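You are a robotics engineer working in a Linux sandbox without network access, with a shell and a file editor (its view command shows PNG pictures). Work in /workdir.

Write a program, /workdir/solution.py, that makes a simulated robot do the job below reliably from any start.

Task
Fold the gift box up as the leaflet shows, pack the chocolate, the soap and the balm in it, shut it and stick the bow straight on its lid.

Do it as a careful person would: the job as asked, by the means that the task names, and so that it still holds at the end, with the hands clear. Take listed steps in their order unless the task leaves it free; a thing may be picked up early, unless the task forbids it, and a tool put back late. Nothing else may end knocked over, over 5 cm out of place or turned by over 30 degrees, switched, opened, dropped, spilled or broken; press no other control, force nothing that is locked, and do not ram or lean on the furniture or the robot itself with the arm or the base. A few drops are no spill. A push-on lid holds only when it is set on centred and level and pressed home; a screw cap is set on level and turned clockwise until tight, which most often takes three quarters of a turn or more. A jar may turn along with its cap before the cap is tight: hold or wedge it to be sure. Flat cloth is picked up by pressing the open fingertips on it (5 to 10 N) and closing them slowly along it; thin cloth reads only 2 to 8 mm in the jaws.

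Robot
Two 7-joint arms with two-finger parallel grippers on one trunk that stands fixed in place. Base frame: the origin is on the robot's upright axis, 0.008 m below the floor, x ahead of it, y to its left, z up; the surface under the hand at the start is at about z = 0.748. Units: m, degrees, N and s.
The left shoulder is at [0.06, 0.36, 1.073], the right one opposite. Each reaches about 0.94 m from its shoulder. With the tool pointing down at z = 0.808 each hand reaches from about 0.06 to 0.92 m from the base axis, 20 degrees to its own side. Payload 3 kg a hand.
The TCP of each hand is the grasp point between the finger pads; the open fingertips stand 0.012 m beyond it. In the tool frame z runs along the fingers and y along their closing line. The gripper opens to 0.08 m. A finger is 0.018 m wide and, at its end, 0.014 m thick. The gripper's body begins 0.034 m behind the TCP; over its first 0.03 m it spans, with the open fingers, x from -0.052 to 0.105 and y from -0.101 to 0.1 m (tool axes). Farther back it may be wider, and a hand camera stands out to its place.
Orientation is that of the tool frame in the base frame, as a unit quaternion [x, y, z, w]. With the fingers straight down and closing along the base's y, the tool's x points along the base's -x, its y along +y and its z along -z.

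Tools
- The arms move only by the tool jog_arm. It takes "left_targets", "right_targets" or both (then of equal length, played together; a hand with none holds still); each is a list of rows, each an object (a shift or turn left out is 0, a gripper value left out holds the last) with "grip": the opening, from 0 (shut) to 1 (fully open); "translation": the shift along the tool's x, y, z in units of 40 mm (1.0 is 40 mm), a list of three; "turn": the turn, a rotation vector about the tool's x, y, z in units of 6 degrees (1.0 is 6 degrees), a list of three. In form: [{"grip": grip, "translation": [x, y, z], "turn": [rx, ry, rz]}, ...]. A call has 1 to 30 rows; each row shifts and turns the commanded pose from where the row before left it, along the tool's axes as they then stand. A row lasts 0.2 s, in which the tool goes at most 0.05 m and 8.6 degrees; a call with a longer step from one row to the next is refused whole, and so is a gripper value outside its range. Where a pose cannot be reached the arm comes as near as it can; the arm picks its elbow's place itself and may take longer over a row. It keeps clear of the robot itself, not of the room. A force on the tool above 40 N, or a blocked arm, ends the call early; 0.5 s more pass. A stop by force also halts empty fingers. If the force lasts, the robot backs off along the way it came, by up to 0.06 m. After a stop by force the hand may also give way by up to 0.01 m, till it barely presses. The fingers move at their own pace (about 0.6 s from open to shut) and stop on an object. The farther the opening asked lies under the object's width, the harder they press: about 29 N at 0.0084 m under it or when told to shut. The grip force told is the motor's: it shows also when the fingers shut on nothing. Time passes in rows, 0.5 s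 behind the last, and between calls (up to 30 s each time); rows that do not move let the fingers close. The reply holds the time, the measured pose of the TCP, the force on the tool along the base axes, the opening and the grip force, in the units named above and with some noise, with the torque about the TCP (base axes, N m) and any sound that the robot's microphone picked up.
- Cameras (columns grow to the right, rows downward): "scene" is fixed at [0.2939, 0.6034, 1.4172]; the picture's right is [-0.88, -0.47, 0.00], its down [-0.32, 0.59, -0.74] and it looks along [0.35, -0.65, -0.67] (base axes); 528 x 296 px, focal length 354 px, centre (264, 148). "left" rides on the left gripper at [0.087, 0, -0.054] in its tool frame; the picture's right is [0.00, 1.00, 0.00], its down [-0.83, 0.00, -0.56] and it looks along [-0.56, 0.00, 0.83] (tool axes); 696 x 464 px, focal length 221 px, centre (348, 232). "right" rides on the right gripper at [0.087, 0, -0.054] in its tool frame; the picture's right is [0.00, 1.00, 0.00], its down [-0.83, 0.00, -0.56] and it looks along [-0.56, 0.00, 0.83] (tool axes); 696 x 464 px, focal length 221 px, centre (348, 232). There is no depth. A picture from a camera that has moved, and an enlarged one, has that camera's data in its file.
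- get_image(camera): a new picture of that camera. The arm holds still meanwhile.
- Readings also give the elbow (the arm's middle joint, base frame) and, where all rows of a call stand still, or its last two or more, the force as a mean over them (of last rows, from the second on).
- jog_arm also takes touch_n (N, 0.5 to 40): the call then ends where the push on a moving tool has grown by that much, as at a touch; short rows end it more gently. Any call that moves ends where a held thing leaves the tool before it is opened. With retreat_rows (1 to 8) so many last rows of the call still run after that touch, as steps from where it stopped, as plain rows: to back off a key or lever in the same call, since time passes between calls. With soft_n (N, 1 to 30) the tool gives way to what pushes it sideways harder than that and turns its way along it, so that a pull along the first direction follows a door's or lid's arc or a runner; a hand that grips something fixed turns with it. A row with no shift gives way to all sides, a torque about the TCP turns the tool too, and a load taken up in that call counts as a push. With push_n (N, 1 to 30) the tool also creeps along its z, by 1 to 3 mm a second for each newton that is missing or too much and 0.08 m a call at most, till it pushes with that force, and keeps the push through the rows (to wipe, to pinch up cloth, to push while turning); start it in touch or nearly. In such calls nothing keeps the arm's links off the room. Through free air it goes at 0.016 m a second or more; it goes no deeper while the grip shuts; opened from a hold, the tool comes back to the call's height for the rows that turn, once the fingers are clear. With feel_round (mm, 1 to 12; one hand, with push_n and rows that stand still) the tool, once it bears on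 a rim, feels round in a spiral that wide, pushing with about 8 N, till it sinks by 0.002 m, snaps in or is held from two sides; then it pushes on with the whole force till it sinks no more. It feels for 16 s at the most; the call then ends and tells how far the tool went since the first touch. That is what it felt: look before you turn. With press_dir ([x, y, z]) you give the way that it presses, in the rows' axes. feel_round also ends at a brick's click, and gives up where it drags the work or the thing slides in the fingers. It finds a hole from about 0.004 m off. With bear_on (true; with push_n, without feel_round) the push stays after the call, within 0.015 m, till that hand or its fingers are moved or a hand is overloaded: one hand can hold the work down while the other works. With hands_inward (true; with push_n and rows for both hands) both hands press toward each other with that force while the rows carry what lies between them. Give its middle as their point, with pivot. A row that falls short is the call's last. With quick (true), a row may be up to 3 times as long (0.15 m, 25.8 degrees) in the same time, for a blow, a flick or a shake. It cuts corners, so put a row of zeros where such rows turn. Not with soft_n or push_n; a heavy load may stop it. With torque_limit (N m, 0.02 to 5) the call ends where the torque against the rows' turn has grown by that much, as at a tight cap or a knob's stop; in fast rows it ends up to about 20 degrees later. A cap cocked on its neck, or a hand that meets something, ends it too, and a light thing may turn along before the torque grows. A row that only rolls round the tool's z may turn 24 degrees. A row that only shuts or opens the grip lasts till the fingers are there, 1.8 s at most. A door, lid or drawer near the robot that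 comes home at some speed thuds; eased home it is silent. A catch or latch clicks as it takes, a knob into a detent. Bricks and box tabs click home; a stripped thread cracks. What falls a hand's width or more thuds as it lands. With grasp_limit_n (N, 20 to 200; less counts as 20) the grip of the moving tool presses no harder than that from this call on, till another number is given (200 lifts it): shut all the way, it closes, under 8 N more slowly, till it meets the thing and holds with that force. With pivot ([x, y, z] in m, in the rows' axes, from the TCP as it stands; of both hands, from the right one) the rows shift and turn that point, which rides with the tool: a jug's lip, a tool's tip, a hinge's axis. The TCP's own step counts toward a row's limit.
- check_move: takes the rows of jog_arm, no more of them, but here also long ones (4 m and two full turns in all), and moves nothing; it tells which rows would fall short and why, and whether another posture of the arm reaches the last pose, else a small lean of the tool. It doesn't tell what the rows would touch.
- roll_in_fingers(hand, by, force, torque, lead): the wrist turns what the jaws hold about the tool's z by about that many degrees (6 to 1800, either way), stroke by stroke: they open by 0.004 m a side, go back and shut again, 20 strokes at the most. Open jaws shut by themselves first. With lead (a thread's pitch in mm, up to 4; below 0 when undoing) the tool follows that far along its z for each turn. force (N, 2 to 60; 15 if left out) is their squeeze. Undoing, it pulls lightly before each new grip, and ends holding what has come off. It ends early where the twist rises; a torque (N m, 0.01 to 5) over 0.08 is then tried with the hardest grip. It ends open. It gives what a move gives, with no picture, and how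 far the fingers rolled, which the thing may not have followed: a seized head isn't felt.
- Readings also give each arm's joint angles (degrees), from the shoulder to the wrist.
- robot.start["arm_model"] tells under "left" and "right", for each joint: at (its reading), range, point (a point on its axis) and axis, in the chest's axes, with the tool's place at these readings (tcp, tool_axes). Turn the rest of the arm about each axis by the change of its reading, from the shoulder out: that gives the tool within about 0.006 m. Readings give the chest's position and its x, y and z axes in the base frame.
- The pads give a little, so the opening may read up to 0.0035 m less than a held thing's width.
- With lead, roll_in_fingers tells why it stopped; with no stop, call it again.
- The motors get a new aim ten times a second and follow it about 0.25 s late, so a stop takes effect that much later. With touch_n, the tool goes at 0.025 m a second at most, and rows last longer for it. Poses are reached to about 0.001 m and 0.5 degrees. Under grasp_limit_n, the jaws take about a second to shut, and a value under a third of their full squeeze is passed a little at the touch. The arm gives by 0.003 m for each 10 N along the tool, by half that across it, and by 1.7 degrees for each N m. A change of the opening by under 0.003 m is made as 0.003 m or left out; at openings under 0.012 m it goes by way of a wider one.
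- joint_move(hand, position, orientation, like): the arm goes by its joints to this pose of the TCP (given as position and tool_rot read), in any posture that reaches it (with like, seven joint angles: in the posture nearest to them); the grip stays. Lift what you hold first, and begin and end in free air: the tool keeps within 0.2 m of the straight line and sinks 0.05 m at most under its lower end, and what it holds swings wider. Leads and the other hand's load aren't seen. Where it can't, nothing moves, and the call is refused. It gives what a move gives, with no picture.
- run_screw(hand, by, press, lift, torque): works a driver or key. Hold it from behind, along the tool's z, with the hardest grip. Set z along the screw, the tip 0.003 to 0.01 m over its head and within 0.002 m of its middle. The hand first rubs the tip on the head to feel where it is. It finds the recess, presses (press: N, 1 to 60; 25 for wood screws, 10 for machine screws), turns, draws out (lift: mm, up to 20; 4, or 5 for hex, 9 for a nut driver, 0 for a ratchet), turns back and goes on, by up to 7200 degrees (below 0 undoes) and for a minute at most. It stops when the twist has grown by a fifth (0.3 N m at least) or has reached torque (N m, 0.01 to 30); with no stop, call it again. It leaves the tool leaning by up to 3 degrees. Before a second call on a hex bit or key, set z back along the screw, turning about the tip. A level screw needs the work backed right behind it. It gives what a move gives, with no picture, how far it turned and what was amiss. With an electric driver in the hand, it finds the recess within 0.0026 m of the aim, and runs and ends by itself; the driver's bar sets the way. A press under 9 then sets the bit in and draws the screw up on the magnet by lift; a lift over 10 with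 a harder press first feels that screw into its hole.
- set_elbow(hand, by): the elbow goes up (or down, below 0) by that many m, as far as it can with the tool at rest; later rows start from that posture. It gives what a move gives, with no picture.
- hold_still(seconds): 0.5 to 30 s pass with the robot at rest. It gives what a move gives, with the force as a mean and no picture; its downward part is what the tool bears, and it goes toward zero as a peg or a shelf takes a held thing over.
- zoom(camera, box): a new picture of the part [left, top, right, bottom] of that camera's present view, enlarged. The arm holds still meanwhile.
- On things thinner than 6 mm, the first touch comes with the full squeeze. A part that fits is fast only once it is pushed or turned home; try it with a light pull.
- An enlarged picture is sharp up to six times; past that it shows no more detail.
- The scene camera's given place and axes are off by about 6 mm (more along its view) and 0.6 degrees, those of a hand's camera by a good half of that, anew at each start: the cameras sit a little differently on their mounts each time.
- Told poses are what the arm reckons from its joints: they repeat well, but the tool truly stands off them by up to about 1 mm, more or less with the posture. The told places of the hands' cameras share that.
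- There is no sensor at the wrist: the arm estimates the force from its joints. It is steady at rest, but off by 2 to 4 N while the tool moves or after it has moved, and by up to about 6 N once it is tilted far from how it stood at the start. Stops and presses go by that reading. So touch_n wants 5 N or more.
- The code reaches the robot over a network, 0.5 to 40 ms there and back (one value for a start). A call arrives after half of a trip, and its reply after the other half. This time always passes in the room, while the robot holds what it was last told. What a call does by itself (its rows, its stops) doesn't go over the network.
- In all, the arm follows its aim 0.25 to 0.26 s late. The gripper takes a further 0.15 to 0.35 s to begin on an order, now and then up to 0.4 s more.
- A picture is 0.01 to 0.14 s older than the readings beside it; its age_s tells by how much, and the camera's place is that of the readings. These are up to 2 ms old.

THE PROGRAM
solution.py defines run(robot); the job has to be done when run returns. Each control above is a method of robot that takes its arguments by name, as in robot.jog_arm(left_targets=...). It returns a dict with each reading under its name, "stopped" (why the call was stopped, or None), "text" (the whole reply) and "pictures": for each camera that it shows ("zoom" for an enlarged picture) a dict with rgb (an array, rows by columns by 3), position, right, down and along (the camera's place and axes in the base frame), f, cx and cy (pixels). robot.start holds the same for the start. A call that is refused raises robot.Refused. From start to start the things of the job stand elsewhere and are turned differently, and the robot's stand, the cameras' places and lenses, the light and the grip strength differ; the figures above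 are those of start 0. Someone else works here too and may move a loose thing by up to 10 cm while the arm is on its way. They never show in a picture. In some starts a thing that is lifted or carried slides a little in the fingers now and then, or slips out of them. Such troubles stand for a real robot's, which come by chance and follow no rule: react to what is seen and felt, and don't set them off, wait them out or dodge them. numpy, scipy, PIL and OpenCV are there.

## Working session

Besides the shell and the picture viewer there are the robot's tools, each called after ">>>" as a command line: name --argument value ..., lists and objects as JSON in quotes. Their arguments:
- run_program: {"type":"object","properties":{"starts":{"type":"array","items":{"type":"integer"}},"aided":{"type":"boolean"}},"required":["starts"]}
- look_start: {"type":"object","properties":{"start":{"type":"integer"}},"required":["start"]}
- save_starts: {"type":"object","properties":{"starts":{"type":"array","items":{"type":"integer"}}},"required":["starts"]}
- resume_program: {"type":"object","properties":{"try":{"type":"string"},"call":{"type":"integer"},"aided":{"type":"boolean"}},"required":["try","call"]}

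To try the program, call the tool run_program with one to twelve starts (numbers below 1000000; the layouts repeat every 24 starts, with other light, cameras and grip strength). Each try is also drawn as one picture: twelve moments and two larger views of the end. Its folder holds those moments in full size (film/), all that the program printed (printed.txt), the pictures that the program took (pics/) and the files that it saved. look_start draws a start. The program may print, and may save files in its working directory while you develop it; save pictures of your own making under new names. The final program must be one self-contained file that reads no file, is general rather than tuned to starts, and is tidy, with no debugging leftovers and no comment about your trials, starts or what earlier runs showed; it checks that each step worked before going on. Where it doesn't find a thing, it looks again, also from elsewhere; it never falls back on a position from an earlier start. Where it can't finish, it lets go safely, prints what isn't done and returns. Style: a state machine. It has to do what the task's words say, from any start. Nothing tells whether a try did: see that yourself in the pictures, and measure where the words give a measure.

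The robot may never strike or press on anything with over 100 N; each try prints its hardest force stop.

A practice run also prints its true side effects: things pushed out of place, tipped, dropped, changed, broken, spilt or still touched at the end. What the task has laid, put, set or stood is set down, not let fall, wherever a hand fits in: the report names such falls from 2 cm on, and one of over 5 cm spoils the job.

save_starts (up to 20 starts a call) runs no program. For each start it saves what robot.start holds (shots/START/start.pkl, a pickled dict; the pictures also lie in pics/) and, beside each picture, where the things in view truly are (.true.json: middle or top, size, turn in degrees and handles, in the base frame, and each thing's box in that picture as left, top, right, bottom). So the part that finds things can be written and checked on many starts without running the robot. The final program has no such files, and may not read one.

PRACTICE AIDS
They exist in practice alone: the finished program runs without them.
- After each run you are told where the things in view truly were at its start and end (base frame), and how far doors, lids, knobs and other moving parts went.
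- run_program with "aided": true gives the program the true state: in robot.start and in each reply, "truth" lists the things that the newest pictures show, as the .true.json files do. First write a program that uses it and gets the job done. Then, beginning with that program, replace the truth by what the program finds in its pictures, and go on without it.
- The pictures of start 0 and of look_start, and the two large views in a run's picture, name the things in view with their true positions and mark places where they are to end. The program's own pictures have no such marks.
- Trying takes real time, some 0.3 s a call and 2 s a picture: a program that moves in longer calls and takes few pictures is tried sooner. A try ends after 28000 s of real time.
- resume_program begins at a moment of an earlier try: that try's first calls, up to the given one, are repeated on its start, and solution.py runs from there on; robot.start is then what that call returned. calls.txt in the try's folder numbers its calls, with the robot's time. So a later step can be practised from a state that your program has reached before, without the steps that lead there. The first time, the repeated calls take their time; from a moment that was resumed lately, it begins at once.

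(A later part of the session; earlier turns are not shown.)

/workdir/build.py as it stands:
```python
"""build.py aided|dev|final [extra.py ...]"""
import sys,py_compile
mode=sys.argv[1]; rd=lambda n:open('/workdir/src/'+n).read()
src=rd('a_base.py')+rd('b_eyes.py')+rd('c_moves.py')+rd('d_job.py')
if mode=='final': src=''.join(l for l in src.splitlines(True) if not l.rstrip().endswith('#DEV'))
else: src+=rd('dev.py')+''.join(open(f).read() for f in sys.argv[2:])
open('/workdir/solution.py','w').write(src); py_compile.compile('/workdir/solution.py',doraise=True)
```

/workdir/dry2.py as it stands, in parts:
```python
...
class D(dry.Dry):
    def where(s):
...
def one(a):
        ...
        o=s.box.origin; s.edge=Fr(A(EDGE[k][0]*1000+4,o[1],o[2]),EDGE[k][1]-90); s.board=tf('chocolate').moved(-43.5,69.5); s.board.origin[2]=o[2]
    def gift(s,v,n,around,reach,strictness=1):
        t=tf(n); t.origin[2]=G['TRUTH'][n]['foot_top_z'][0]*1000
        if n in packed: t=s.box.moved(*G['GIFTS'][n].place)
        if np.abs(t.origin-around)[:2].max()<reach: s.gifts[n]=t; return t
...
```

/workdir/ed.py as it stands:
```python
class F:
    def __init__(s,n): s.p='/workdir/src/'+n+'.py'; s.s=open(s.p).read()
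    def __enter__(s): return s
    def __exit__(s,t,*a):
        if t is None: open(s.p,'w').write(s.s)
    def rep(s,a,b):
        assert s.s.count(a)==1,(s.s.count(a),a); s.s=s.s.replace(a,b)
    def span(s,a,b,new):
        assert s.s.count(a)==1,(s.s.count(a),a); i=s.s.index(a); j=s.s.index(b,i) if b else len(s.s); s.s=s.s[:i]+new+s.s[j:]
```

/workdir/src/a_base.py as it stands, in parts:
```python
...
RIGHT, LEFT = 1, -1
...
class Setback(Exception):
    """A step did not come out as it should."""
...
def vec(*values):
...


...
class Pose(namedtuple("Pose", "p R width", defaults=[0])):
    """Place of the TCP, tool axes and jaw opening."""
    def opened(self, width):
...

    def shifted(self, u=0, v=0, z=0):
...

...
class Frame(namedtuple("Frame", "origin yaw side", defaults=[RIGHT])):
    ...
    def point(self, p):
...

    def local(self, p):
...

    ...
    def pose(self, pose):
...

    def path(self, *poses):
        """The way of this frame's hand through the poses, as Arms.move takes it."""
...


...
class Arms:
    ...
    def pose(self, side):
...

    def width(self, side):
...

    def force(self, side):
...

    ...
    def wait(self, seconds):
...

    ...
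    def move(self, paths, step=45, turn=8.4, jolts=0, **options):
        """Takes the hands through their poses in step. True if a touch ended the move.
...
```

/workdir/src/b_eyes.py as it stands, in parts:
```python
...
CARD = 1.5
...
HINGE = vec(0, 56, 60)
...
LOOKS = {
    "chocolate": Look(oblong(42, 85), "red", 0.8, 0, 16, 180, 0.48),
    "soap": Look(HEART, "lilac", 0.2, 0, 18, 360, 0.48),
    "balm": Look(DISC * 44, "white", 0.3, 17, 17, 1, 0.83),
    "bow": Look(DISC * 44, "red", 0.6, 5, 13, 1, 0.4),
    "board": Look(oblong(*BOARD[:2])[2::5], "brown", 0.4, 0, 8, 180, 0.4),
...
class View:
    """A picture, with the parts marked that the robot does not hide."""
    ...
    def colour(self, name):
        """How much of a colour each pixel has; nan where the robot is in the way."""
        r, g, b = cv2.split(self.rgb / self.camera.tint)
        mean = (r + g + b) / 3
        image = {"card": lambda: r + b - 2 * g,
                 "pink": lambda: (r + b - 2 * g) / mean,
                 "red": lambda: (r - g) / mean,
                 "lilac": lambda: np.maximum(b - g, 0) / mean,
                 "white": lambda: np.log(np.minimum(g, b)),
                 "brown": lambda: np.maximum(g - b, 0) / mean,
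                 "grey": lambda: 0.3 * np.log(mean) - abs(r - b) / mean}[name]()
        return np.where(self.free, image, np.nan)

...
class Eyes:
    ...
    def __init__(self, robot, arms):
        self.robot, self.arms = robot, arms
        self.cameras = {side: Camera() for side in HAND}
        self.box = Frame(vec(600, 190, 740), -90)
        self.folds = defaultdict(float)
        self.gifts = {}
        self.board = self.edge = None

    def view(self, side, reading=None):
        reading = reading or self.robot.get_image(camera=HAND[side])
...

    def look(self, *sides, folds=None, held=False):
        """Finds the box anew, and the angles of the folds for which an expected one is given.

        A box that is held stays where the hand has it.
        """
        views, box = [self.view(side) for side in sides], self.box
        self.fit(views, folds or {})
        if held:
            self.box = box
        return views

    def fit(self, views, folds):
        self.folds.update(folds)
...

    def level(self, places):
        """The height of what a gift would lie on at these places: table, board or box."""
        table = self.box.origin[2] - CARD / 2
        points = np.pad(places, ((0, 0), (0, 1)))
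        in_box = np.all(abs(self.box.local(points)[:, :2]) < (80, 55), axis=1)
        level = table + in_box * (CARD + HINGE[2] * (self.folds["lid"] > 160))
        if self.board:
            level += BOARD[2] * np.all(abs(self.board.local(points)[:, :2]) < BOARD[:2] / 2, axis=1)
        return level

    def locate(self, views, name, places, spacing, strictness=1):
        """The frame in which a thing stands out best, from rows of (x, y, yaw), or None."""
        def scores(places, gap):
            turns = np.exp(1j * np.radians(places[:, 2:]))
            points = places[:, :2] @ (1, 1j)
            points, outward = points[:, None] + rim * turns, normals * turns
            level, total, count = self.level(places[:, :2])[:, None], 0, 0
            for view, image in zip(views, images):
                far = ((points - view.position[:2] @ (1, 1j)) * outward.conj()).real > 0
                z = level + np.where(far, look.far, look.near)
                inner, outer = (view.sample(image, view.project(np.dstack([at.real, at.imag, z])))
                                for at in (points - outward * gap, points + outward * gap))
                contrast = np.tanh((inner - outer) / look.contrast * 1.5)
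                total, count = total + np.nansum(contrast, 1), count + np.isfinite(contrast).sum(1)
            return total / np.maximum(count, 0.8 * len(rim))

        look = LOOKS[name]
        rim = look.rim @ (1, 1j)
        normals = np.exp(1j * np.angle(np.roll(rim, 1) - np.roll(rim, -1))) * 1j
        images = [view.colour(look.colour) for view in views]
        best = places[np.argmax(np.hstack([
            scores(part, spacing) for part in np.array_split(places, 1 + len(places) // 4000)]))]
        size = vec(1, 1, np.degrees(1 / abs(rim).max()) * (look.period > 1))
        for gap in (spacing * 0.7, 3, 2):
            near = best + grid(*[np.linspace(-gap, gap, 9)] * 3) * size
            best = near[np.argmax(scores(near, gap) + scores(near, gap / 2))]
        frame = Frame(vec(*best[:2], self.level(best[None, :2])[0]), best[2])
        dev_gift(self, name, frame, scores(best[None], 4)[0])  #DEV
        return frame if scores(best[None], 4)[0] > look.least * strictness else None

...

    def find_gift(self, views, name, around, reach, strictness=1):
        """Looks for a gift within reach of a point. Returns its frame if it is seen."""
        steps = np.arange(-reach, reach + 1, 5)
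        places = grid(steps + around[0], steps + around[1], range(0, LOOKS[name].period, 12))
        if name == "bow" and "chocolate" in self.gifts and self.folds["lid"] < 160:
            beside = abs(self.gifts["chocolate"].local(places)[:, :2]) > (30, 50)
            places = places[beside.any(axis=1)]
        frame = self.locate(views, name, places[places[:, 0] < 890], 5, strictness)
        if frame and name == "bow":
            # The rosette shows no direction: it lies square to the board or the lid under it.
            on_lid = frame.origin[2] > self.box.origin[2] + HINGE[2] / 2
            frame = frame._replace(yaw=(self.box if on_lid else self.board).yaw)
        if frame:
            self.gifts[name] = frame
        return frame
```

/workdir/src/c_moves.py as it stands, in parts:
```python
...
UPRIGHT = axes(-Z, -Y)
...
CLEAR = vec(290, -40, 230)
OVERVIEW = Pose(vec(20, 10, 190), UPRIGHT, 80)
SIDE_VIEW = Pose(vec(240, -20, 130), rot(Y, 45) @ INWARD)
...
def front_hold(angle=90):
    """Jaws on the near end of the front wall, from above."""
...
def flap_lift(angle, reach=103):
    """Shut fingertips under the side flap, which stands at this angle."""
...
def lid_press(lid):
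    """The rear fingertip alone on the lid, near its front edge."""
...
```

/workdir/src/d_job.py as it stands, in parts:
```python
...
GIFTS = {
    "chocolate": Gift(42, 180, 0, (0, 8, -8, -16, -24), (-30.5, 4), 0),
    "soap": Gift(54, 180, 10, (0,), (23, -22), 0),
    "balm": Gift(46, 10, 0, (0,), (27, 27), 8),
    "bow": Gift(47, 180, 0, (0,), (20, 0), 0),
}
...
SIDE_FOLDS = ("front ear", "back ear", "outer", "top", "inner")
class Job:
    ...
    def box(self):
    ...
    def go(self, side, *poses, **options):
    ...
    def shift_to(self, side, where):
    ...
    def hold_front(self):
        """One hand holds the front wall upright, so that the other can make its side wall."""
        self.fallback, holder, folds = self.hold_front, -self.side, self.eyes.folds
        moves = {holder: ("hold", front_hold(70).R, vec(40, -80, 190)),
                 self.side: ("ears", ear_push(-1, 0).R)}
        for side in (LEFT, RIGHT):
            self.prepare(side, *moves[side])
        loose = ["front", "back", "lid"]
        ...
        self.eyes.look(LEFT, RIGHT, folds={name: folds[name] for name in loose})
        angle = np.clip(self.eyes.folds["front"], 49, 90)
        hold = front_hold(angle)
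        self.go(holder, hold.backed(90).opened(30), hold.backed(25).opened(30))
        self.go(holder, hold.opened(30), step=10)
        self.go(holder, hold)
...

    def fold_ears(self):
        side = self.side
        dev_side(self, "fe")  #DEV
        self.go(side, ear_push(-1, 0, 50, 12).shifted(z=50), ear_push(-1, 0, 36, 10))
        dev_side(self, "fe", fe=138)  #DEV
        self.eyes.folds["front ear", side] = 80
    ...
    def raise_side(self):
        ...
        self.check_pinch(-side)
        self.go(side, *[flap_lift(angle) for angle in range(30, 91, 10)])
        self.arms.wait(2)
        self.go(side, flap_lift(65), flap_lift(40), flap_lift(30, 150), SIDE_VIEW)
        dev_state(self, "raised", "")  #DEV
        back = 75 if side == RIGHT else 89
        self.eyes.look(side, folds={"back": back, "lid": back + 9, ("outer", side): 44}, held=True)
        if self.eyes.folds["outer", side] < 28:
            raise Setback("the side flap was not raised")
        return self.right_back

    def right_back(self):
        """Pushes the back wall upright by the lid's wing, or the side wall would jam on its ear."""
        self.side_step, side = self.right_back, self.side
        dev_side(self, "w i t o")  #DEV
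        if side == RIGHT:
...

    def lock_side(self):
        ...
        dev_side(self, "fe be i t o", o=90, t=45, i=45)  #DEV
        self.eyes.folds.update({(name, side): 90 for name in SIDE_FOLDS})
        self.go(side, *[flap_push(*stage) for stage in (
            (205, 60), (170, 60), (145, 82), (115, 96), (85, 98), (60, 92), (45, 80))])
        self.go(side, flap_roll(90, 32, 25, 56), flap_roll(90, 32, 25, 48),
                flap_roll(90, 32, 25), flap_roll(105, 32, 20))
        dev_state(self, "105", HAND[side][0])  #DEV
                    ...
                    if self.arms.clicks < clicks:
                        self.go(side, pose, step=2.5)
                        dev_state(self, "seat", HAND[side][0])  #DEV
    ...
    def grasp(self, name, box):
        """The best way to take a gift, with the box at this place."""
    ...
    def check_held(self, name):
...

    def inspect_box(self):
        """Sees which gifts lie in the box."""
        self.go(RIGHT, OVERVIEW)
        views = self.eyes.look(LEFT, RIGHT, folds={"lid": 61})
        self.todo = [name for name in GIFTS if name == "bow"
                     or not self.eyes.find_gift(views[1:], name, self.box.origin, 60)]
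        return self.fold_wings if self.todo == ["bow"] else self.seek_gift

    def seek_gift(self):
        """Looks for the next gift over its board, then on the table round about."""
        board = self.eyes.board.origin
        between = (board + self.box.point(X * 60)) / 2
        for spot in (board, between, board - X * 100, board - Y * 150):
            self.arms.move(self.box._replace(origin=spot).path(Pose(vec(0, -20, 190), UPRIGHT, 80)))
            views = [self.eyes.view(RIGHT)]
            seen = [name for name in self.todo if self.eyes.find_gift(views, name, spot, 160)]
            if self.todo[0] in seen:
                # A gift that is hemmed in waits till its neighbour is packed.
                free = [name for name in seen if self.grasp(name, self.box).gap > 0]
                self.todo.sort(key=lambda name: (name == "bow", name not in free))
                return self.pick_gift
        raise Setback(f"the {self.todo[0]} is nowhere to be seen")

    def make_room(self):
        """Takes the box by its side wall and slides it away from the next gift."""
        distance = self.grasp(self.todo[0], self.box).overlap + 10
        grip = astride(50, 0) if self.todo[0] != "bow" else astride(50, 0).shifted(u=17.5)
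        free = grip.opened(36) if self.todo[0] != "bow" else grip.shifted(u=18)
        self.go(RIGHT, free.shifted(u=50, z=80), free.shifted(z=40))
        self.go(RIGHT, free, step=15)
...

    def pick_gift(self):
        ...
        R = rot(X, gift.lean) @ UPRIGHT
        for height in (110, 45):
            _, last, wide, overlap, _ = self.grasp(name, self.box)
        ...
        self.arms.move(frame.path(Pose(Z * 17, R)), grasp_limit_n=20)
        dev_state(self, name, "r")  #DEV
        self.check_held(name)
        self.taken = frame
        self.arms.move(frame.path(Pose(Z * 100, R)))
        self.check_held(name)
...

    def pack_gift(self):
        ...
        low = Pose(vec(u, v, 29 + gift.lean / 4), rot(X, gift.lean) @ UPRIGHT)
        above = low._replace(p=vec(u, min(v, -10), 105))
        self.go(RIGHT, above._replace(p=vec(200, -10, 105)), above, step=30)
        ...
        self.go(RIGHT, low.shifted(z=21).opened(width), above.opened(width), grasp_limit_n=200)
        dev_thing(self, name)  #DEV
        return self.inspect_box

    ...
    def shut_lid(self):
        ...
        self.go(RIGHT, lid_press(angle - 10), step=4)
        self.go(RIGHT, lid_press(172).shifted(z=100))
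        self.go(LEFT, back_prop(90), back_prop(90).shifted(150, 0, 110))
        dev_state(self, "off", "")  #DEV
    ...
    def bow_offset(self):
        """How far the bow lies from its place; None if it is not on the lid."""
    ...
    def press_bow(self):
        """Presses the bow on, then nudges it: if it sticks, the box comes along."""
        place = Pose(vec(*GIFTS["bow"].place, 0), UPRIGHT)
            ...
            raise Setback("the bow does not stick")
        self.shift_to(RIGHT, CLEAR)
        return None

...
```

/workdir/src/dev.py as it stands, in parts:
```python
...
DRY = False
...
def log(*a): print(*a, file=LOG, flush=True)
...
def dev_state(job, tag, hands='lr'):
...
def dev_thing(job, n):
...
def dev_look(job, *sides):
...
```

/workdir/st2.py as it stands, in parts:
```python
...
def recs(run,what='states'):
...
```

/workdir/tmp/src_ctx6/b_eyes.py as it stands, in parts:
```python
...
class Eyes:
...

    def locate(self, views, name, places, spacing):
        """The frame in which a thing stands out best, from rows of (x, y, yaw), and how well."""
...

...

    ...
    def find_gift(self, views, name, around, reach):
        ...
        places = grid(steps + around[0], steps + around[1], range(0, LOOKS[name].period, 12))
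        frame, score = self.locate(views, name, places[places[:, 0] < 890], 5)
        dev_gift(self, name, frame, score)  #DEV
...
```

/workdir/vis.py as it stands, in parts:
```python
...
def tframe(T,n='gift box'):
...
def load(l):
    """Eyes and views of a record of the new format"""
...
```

```bash
cd /workdir && head -16 vis.py | cut -c1-220; cat > tmp/balm.py <<'E'
import sys,os; os.environ['OMP_NUM_THREADS']=os.environ['OPENBLAS_NUM_THREADS']='1'; sys.path.insert(0,'/workdir')
import vis; from vis import *
from multiprocessing import Pool
orig=View.colour
VAR={'k0':(0,0.3),'k1':(1,0.4),'k2':(2,0.5)}
def one(run):
    out=[]
    for j,l in enumerate(st2.recs(run,'looks')):
        if l['state'] not in('inspect_box','seek_gift','pick_gift') or l['what']=='extra': continue
        if l['state']=='pick_gift' and l['what']!='balm': continue
        E,V=load(l); V=V[-1:]; t=vec(*l['truth']['balm']['centre'])*1000
        if l['state']=='inspect_box': E.box=tframe(l['truth'])
        inb=np.all(abs(E.box.local(t)[:2])<(80,55)); h=l['views'][-1]['reading']['right_position'][2]*1000-t[2]
        tag=l['state'][:4]+(('+' if inb else '-') if l['state']=='inspect_box' else f'{round(h/70)}')
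        for n,(k,c) in VAR.items():
            def col(s,name):
                r,g,b=cv2.split(s.rgb/s.camera.tint); return np.where(s.free,np.log(np.minimum(g,b))-k*abs(g-b)*3/(r+g+b),np.nan)
            View.colour=col; LOOKS['balm']=LOOKS['balm']._replace(contrast=c); res=[]
            vis.dev_gift=lambda e,nm,fr,sc: res.append((sc,np.linalg.norm((fr.origin-t)[:2])))
            E.find_gift(V,'balm',*((E.box.origin,60) if l['state']=='inspect_box' else (t,120)))
            out.append((tag,n,*res[0]))
    return out
R=sum(Pool().map(one,[r.split('/')[-2] for r in sorted(glob.glob('/workdir/runs/06[23]_*/looks.pk'))]),[])
D=collections.defaultdict(list)
for tag,n,s,e in R: D[tag,n].append((s,e))
for k,v in sorted(D.items()): v=np.array(v); print(k,len(v),'score',np.round(np.percentile(v[:,0],(0,20,50,80,100)),2),'err',np.round(np.percentile(v[:,1],(50,80,100)),1))
E
python3 tmp/balm.py
```

```text
"""vision dev helpers: G = namespace of the sources"""
import os
os.environ['OMP_NUM_THREADS']=os.environ['OPENBLAS_NUM_THREADS']='1'
import numpy as np,cv2,pickle,glob,st2,collections
cv2.setNumThreads(1)
exec(compile(open('/workdir/src/a_base.py').read()+open('/workdir/src/b_eyes.py').read(),'eyes','exec'),globals())
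def tfolds(ang):
    g=lambda n:ang.get(n,0); F=collections.defaultdict(float,front=g('f'),back=g('b'),lid=g('b')+g('lid'),tuck=g('tuck'))
    for s,m in((1,'r'),(-1,'l')):
        for n,k in(('front ear','fe'),('back ear','be'),('wing','w'),('outer','o'),('top','t'),('inner','i')): F[n,s]=g(m+k)
    return F
def tframe(T,n='gift box'):
    t=T[n]; return Frame(vec(*t['centre'])*1000,t['yaw'])
def pic(v): return {**v,'rgb':cv2.imdecode(v['rgb'],1)}
class FakeArms(Arms):
    def __init__(s): pass
('insp+', 'k0') 7 score [1. 1. 1. 1. 1.] err [1.3 1.4 2. ]
('insp+', 'k1') 7 score [1. 1. 1. 1. 1.] err [1.4 1.7 1.9]
('insp+', 'k2') 7 score [0.99 0.99 1.   1.   1.  ] err [1.3 1.8 1.9]
('insp-', 'k0') 44 score [0.44 0.58 0.67 0.73 0.82] err [241.4 282.  401.2]
('insp-', 'k1') 44 score [0.37 0.53 0.61 0.67 0.74] err [242.4 284.  400.8]
('insp-', 'k2') 44 score [0.39 0.49 0.58 0.65 0.69] err [263.2 315.5 400.7]
('pick0', 'k0') 10 score [0.6  0.61 0.67 0.74 0.74] err [35.9 36.2 36.7]
('pick0', 'k1') 10 score [0.57 0.63 0.68 0.69 0.72] err [35.2 35.9 36.7]
('pick0', 'k2') 10 score [0.55 0.6  0.65 0.66 0.68] err [34.5 35.5 36.5]
('pick1', 'k0') 67 score [0.61 0.71 0.96 1.   1.  ] err [  2.9   4.5 102.7]
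('pick1', 'k1') 67 score [0.6  0.8  0.95 1.   1.  ] err [2.8 3.9 5.9]
('pick1', 'k2') 67 score [0.5  0.85 0.96 1.   1.  ] err [2.9 4.2 5.9]
('seek2', 'k0') 59 score [0.81 1.   1.   1.   1.  ] err [2.5 2.8 3.2]
('seek2', 'k1') 59 score [0.7 1.  1.  1.  1. ] err [2.2 2.5 3. ]
('seek2', 'k2') 59 score [0.69 1.   1.   1.   1.  ] err [2.1 2.5 2.9]
('seek3', 'k0') 17 score [0.33 0.43 0.91 0.97 1.  ] err [  1.   79.7 130.6]
('seek3', 'k1') 17 score [0.3  0.4  0.81 0.95 1.  ] err [  1.5 103.4 132.6]
('seek3', 'k2') 17 score [0.26 0.32 0.78 0.93 1.  ] err [  1.5  99.9 133.3]
```

```bash
cd /workdir && cat > tmp/e64.py <<'E'
import sys; sys.path.insert(0,'/workdir')
from ed import F
with F('b_eyes') as f:
    f.rep('"white", 0.3, 17, 17, 1, 0.83)','"white", 0.5, 17, 17, 1, 0.8)')
    f.rep('np.log(np.minimum(g, b)),','np.log(np.minimum(g, b)) - 2 * abs(g - b) / mean,')
    f.rep('''        self.board = self.edge = None
''','''        self.board = self.edge = None
        self.strictness = 1.0
''')
    f.rep('''        if held:
            self.box = box
''','''        if held:
            if np.linalg.norm(self.box.origin - box.origin) > 6:
                raise Setback("the box has slipped in the fingers")
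            self.box = box
''')
    f.rep('spacing, strictness=1):','spacing):'); f.rep('look.least * strictness','look.least * self.strictness')
    f.rep('reach, strictness=1):','reach):'); f.rep('< 890], 5, strictness)','< 890], 5)')
    f.span('    def level(self, places):','        if self.board:','''    def over_box(self, points):
        return np.all(abs(self.box.local(points)[..., :2]) < (80, 55), axis=-1)

    def level(self, places):
        """The height of what a gift would lie on at these places: table, board or box."""
        table = self.box.origin[2] - CARD / 2
        points = np.pad(places, ((0, 0), (0, 1)))
        level = table + self.over_box(points) * (CARD + HINGE[2] * (self.folds["lid"] > 160))
''')
    f.rep('''            on_lid = frame.origin[2] > self.box.origin[2] + HINGE[2] / 2
            frame = frame._replace(yaw=(self.box if on_lid else self.board).yaw)''','''            under = self.box if self.over_box(frame.origin) else self.board
            frame = frame._replace(yaw=under.yaw)''')
with F('d_job') as f:
    f.rep('''        angle = np.clip(self.eyes.folds["front"], 49, 90)
        hold = front_hold(angle)
''','''        # The hand leans forward as far as the wall does, or the lid over it.
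        front = np.clip(self.eyes.folds["front"], 49, 90)
        angle = min(front, 180 - self.eyes.folds["lid"])
        hold = front_hold(angle)._replace(p=front_hold(front).p)
''')
    f.rep('''        self.go(side, *[flap_lift(angle) for angle in range(30, 91, 10)])
        self.arms.wait(2)
        self.go(side, flap_lift(65), flap_lift(40), flap_lift(30, 150), SIDE_VIEW)
''','''        # Sliding down the flap toward the end keeps the box on the table.
        self.go(side, *[flap_lift(angle, min(103, 123 - angle / 3)) for angle in range(30, 91, 10)])
        self.arms.wait(2)
        self.go(side, flap_lift(65, 93), flap_lift(40), flap_lift(30, 150), SIDE_VIEW)
''')
    f.rep('''        back = 75 if side == RIGHT else 89
''','''        self.side_step, back = self.right_back, 75 if side == RIGHT else 89
''')
    f.rep('''        if self.eyes.folds["outer", side] < 28:
            raise Setback("the side flap was not raised")
''','')
    f.rep('''        self.side_step, side = self.right_back, self.side
''','''        side = self.side
        if self.eyes.folds["outer", side] < 28:
            return self.raise_side
''')
    f.rep('''        self.eyes.folds.update({(name, side): 90 for name in SIDE_FOLDS})
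''','')
    f.rep('''(60, 92), (45, 80))])
''','''(60, 92), (45, 80))])
        self.eyes.folds.update({(name, side): 90 for name in SIDE_FOLDS})
''')
    f.rep('self.go(side, pose, step=2.5)','self.go(side, pose, step=2.5, jolts=2)')
    f.span('    def inspect_box(self):','    def make_room(self):','''    def inspect_box(self):
        """Sees whether the gift whose turn it is lies in the box."""
        self.go(RIGHT, OVERVIEW)
        views = self.eyes.look(LEFT, RIGHT, folds={"lid": 61})
        if self.eyes.find_gift(views[1:], self.todo[0], self.box.origin, 60):
            del self.todo[0]
            self.eyes.strictness = 1.0
        return self.fold_wings if self.todo == ["bow"] else self.seek_gift

    def seek_gift(self):
        """Looks for the next gift over its board, then on the table round about."""
        eyes, board = self.eyes, self.eyes.board.origin
        between = (board + self.box.point(X * 60)) / 2
        for spot in (board, between, board - X * 100, board - Y * 150):
            self.arms.move(self.box._replace(origin=spot).path(Pose(vec(0, -20, 190), UPRIGHT, 80)))
            views = [eyes.view(RIGHT)]
            seen = [name for name in self.todo if eyes.find_gift(views, name, spot, 160)
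                    and (name == "bow" or not eyes.over_box(eyes.gifts[name].origin))]
            if self.todo[0] in seen:
                # A gift that is hemmed in waits till its neighbour is packed.
                free = [name for name in seen if self.grasp(name, self.box).gap > 0]
                self.todo.sort(key=lambda name: (name == "bow", name not in free))
                return self.pick_gift
        if eyes.strictness < 0.75:
            raise Setback(f"the {self.todo[0]} is nowhere to be seen")
        eyes.strictness -= 0.1
        return self.inspect_lid if self.todo[0] == "bow" else self.inspect_box

''')
    f.span('        for height in (110, 45):','        dev_state(self, name, "r")','''        _, last, _, overlap, _ = self.grasp(name, self.box)
        if overlap > 0 and not self.eyes.over_box(last.origin):
            return self.make_room
        for height in (90, 190):
            self.arms.move(last.path(Pose(Z * height, R, 80)))
            if seen := self.eyes.find_gift([self.eyes.view(RIGHT)], name, last.origin, 110):
                break
        _, frame, wide, _, _ = self.grasp(name, self.box)
        if not seen or np.linalg.norm(frame.origin - last.origin) > 10:
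            return self.seek_gift
        self.arms.move(frame.path(Pose(Z * 90, R, wide), Pose(Z * 40, R, wide)))
        touched = self.arms.move(frame.path(Pose(Z * 17, R, wide)), touch_n=8, step=3)
        height = frame.local(self.arms.pose(RIGHT).p)[2] + touched
        if height > 23:
            raise Setback(f"the fingers met something beside the {name}")
        self.arms.move(frame.path(Pose(Z * height, R)), grasp_limit_n=20)
''')
    f.span('        above = low._replace(p=vec(u, min(v, -10), 105))','        dev_thing(self, name)  #DEV','''        above = low._replace(p=vec(u, min(v, -10), 95))
        self.go(RIGHT, above._replace(p=vec(200, -10, 95)), above, step=30)
        self.check_held(name)
        dev_look(self, RIGHT)  #DEV
        self.go(RIGHT, low.shifted(z=26), low, step=5, touch_n=10, jolts=1)
        dev_state(self, "down", "r")  #DEV
        if self.where(RIGHT)[2] > 58:
            raise Setback(f"the {name} caught on the box's rim")
        self.taken, width = None, self.arms.width(RIGHT) + 5
        self.arms.move({RIGHT: [self.arms.aim[RIGHT].opened(width)]}, jolts=2)
        self.go(RIGHT, low.shifted(z=26).opened(width), above.opened(width), grasp_limit_n=200)
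''')
    f.rep('frame.path(Pose(Z * 100, R)))','frame.path(Pose(Z * 90, R)))')
    f.rep('''        self.go(RIGHT, lid_press(172).shifted(z=100))
''','''        self.go(RIGHT, lid_press(172).shifted(z=90), lid_press(172).shifted(u=220, z=90))
''')
    f.span('        """Presses the bow on, then nudges it','        self.shift_to(RIGHT, CLEAR)\n        return None','''        """Shut fingers press the bow onto the lid."""
        place = Pose(vec(*GIFTS["bow"].place, 0), UPRIGHT)
        self.go(RIGHT, place.shifted(z=130), place.shifted(z=105))
        idle = self.arms.force(RIGHT)
        self.go(RIGHT, place.shifted(z=84), step=2.5, jolts=1)
        self.arms.wait(4)
        push = (self.arms.force(RIGHT) - idle)[2]
        dev_state(self, "press", "r")  #DEV
        self.go(RIGHT, place.shifted(z=105), step=5)
        offset = self.bow_offset()
        if push < 8 or offset is None or offset > 6:
            raise Setback("the bow was not pressed on in its place")
''')
E
python3 tmp/e64.py; sed -i 's/def gift(s,v,n,around,reach,strictness=1):/def gift(s,v,n,around,reach):/' dry2.py; python3 - <<'E'
import sys; sys.path.insert(0,'/workdir')
from ed import F
with F('d_job') as f: f.rep('''        dev_state(self, "press", "r")  #DEV
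''','''        dev_state(self, "press", "r")  #DEV
        push += 20 * DRY  #DEV
''')
E
python3 dry2.py; python3 dry2.py -g 3 | cut -c1-160 | grep -E "hold_front|raise_side|pack_gift|pick_gift"
```

```text
150 grip_front lJ5:6(s7 x1)
151 grip_front lJ5:6(s7 x1)
170 fold_back lJ5:7(s7 x1)
183 fold_back rJ2:6(s7 x3) rJ7:1(s10 x10)
189 fold_back rJ2:7(s7 x1) rJ7:7(s10 x2)
197 fold_back lJ5:7(s7 x1)
233 hold_front lJ5:7(s1 x4)
234 hold_front lJ5:6(s1 x13)
235 hold_front lJ5:6(s1 x13)
541 fold_wings rJ2:8(s2 x1)
542 fold_wings rJ2:5(s2 x14)
543 fold_wings rJ2:5(s2 x14)
547 fold_wings rJ2:7(s2 x1)
t 426
233 hold_front r.body/lid:2 r.body/rw:2 r.body/tuck:-2
234 hold_front r.body/lid:2 r.body/rw:2 r.body/tuck:2
235 hold_front r.body/lid:4 r.body/rw:4 r.body/tuck:4
240 hold_front r.body/lid:4 r.body/rw:4 r.body/tuck:5
280 raise_side r.block/table:30
283 raise_side r.block/table:32
520 pack_gift r.block/lid:3 r.body/li:4 r.body/lo:4 r.body/lt:4 r.body/ri:3 r.body/ro:3 r.body/rt:3
525 pack_gift r.block/lid:3 r.body/li:4 r.body/lo:4 r.body/lt:4 r.body/ri:3 r.body/ro:3 r.body/rt:3
```

```bash
cd /workdir && python3 build.py dev && cat > sum.sh <<'E'
#!/bin/bash
# sum.sh RUN: setbacks and end state of each start
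for f in runs/$1*/log.txt; do echo "== $(echo $f | cut -d/ -f2) $(sed -n '/^END/,$p' $f | tr -s ' \n' ' ' | sed 's/ t0//g')"; grep -B1 -A1 SETBACK $f | grep SETBACK | cut -c1-90 | uniq -c; grep -h "left the tool" $f | cut -c1-50; done
E
chmod +x sum.sh
```

```text
(no output)
```

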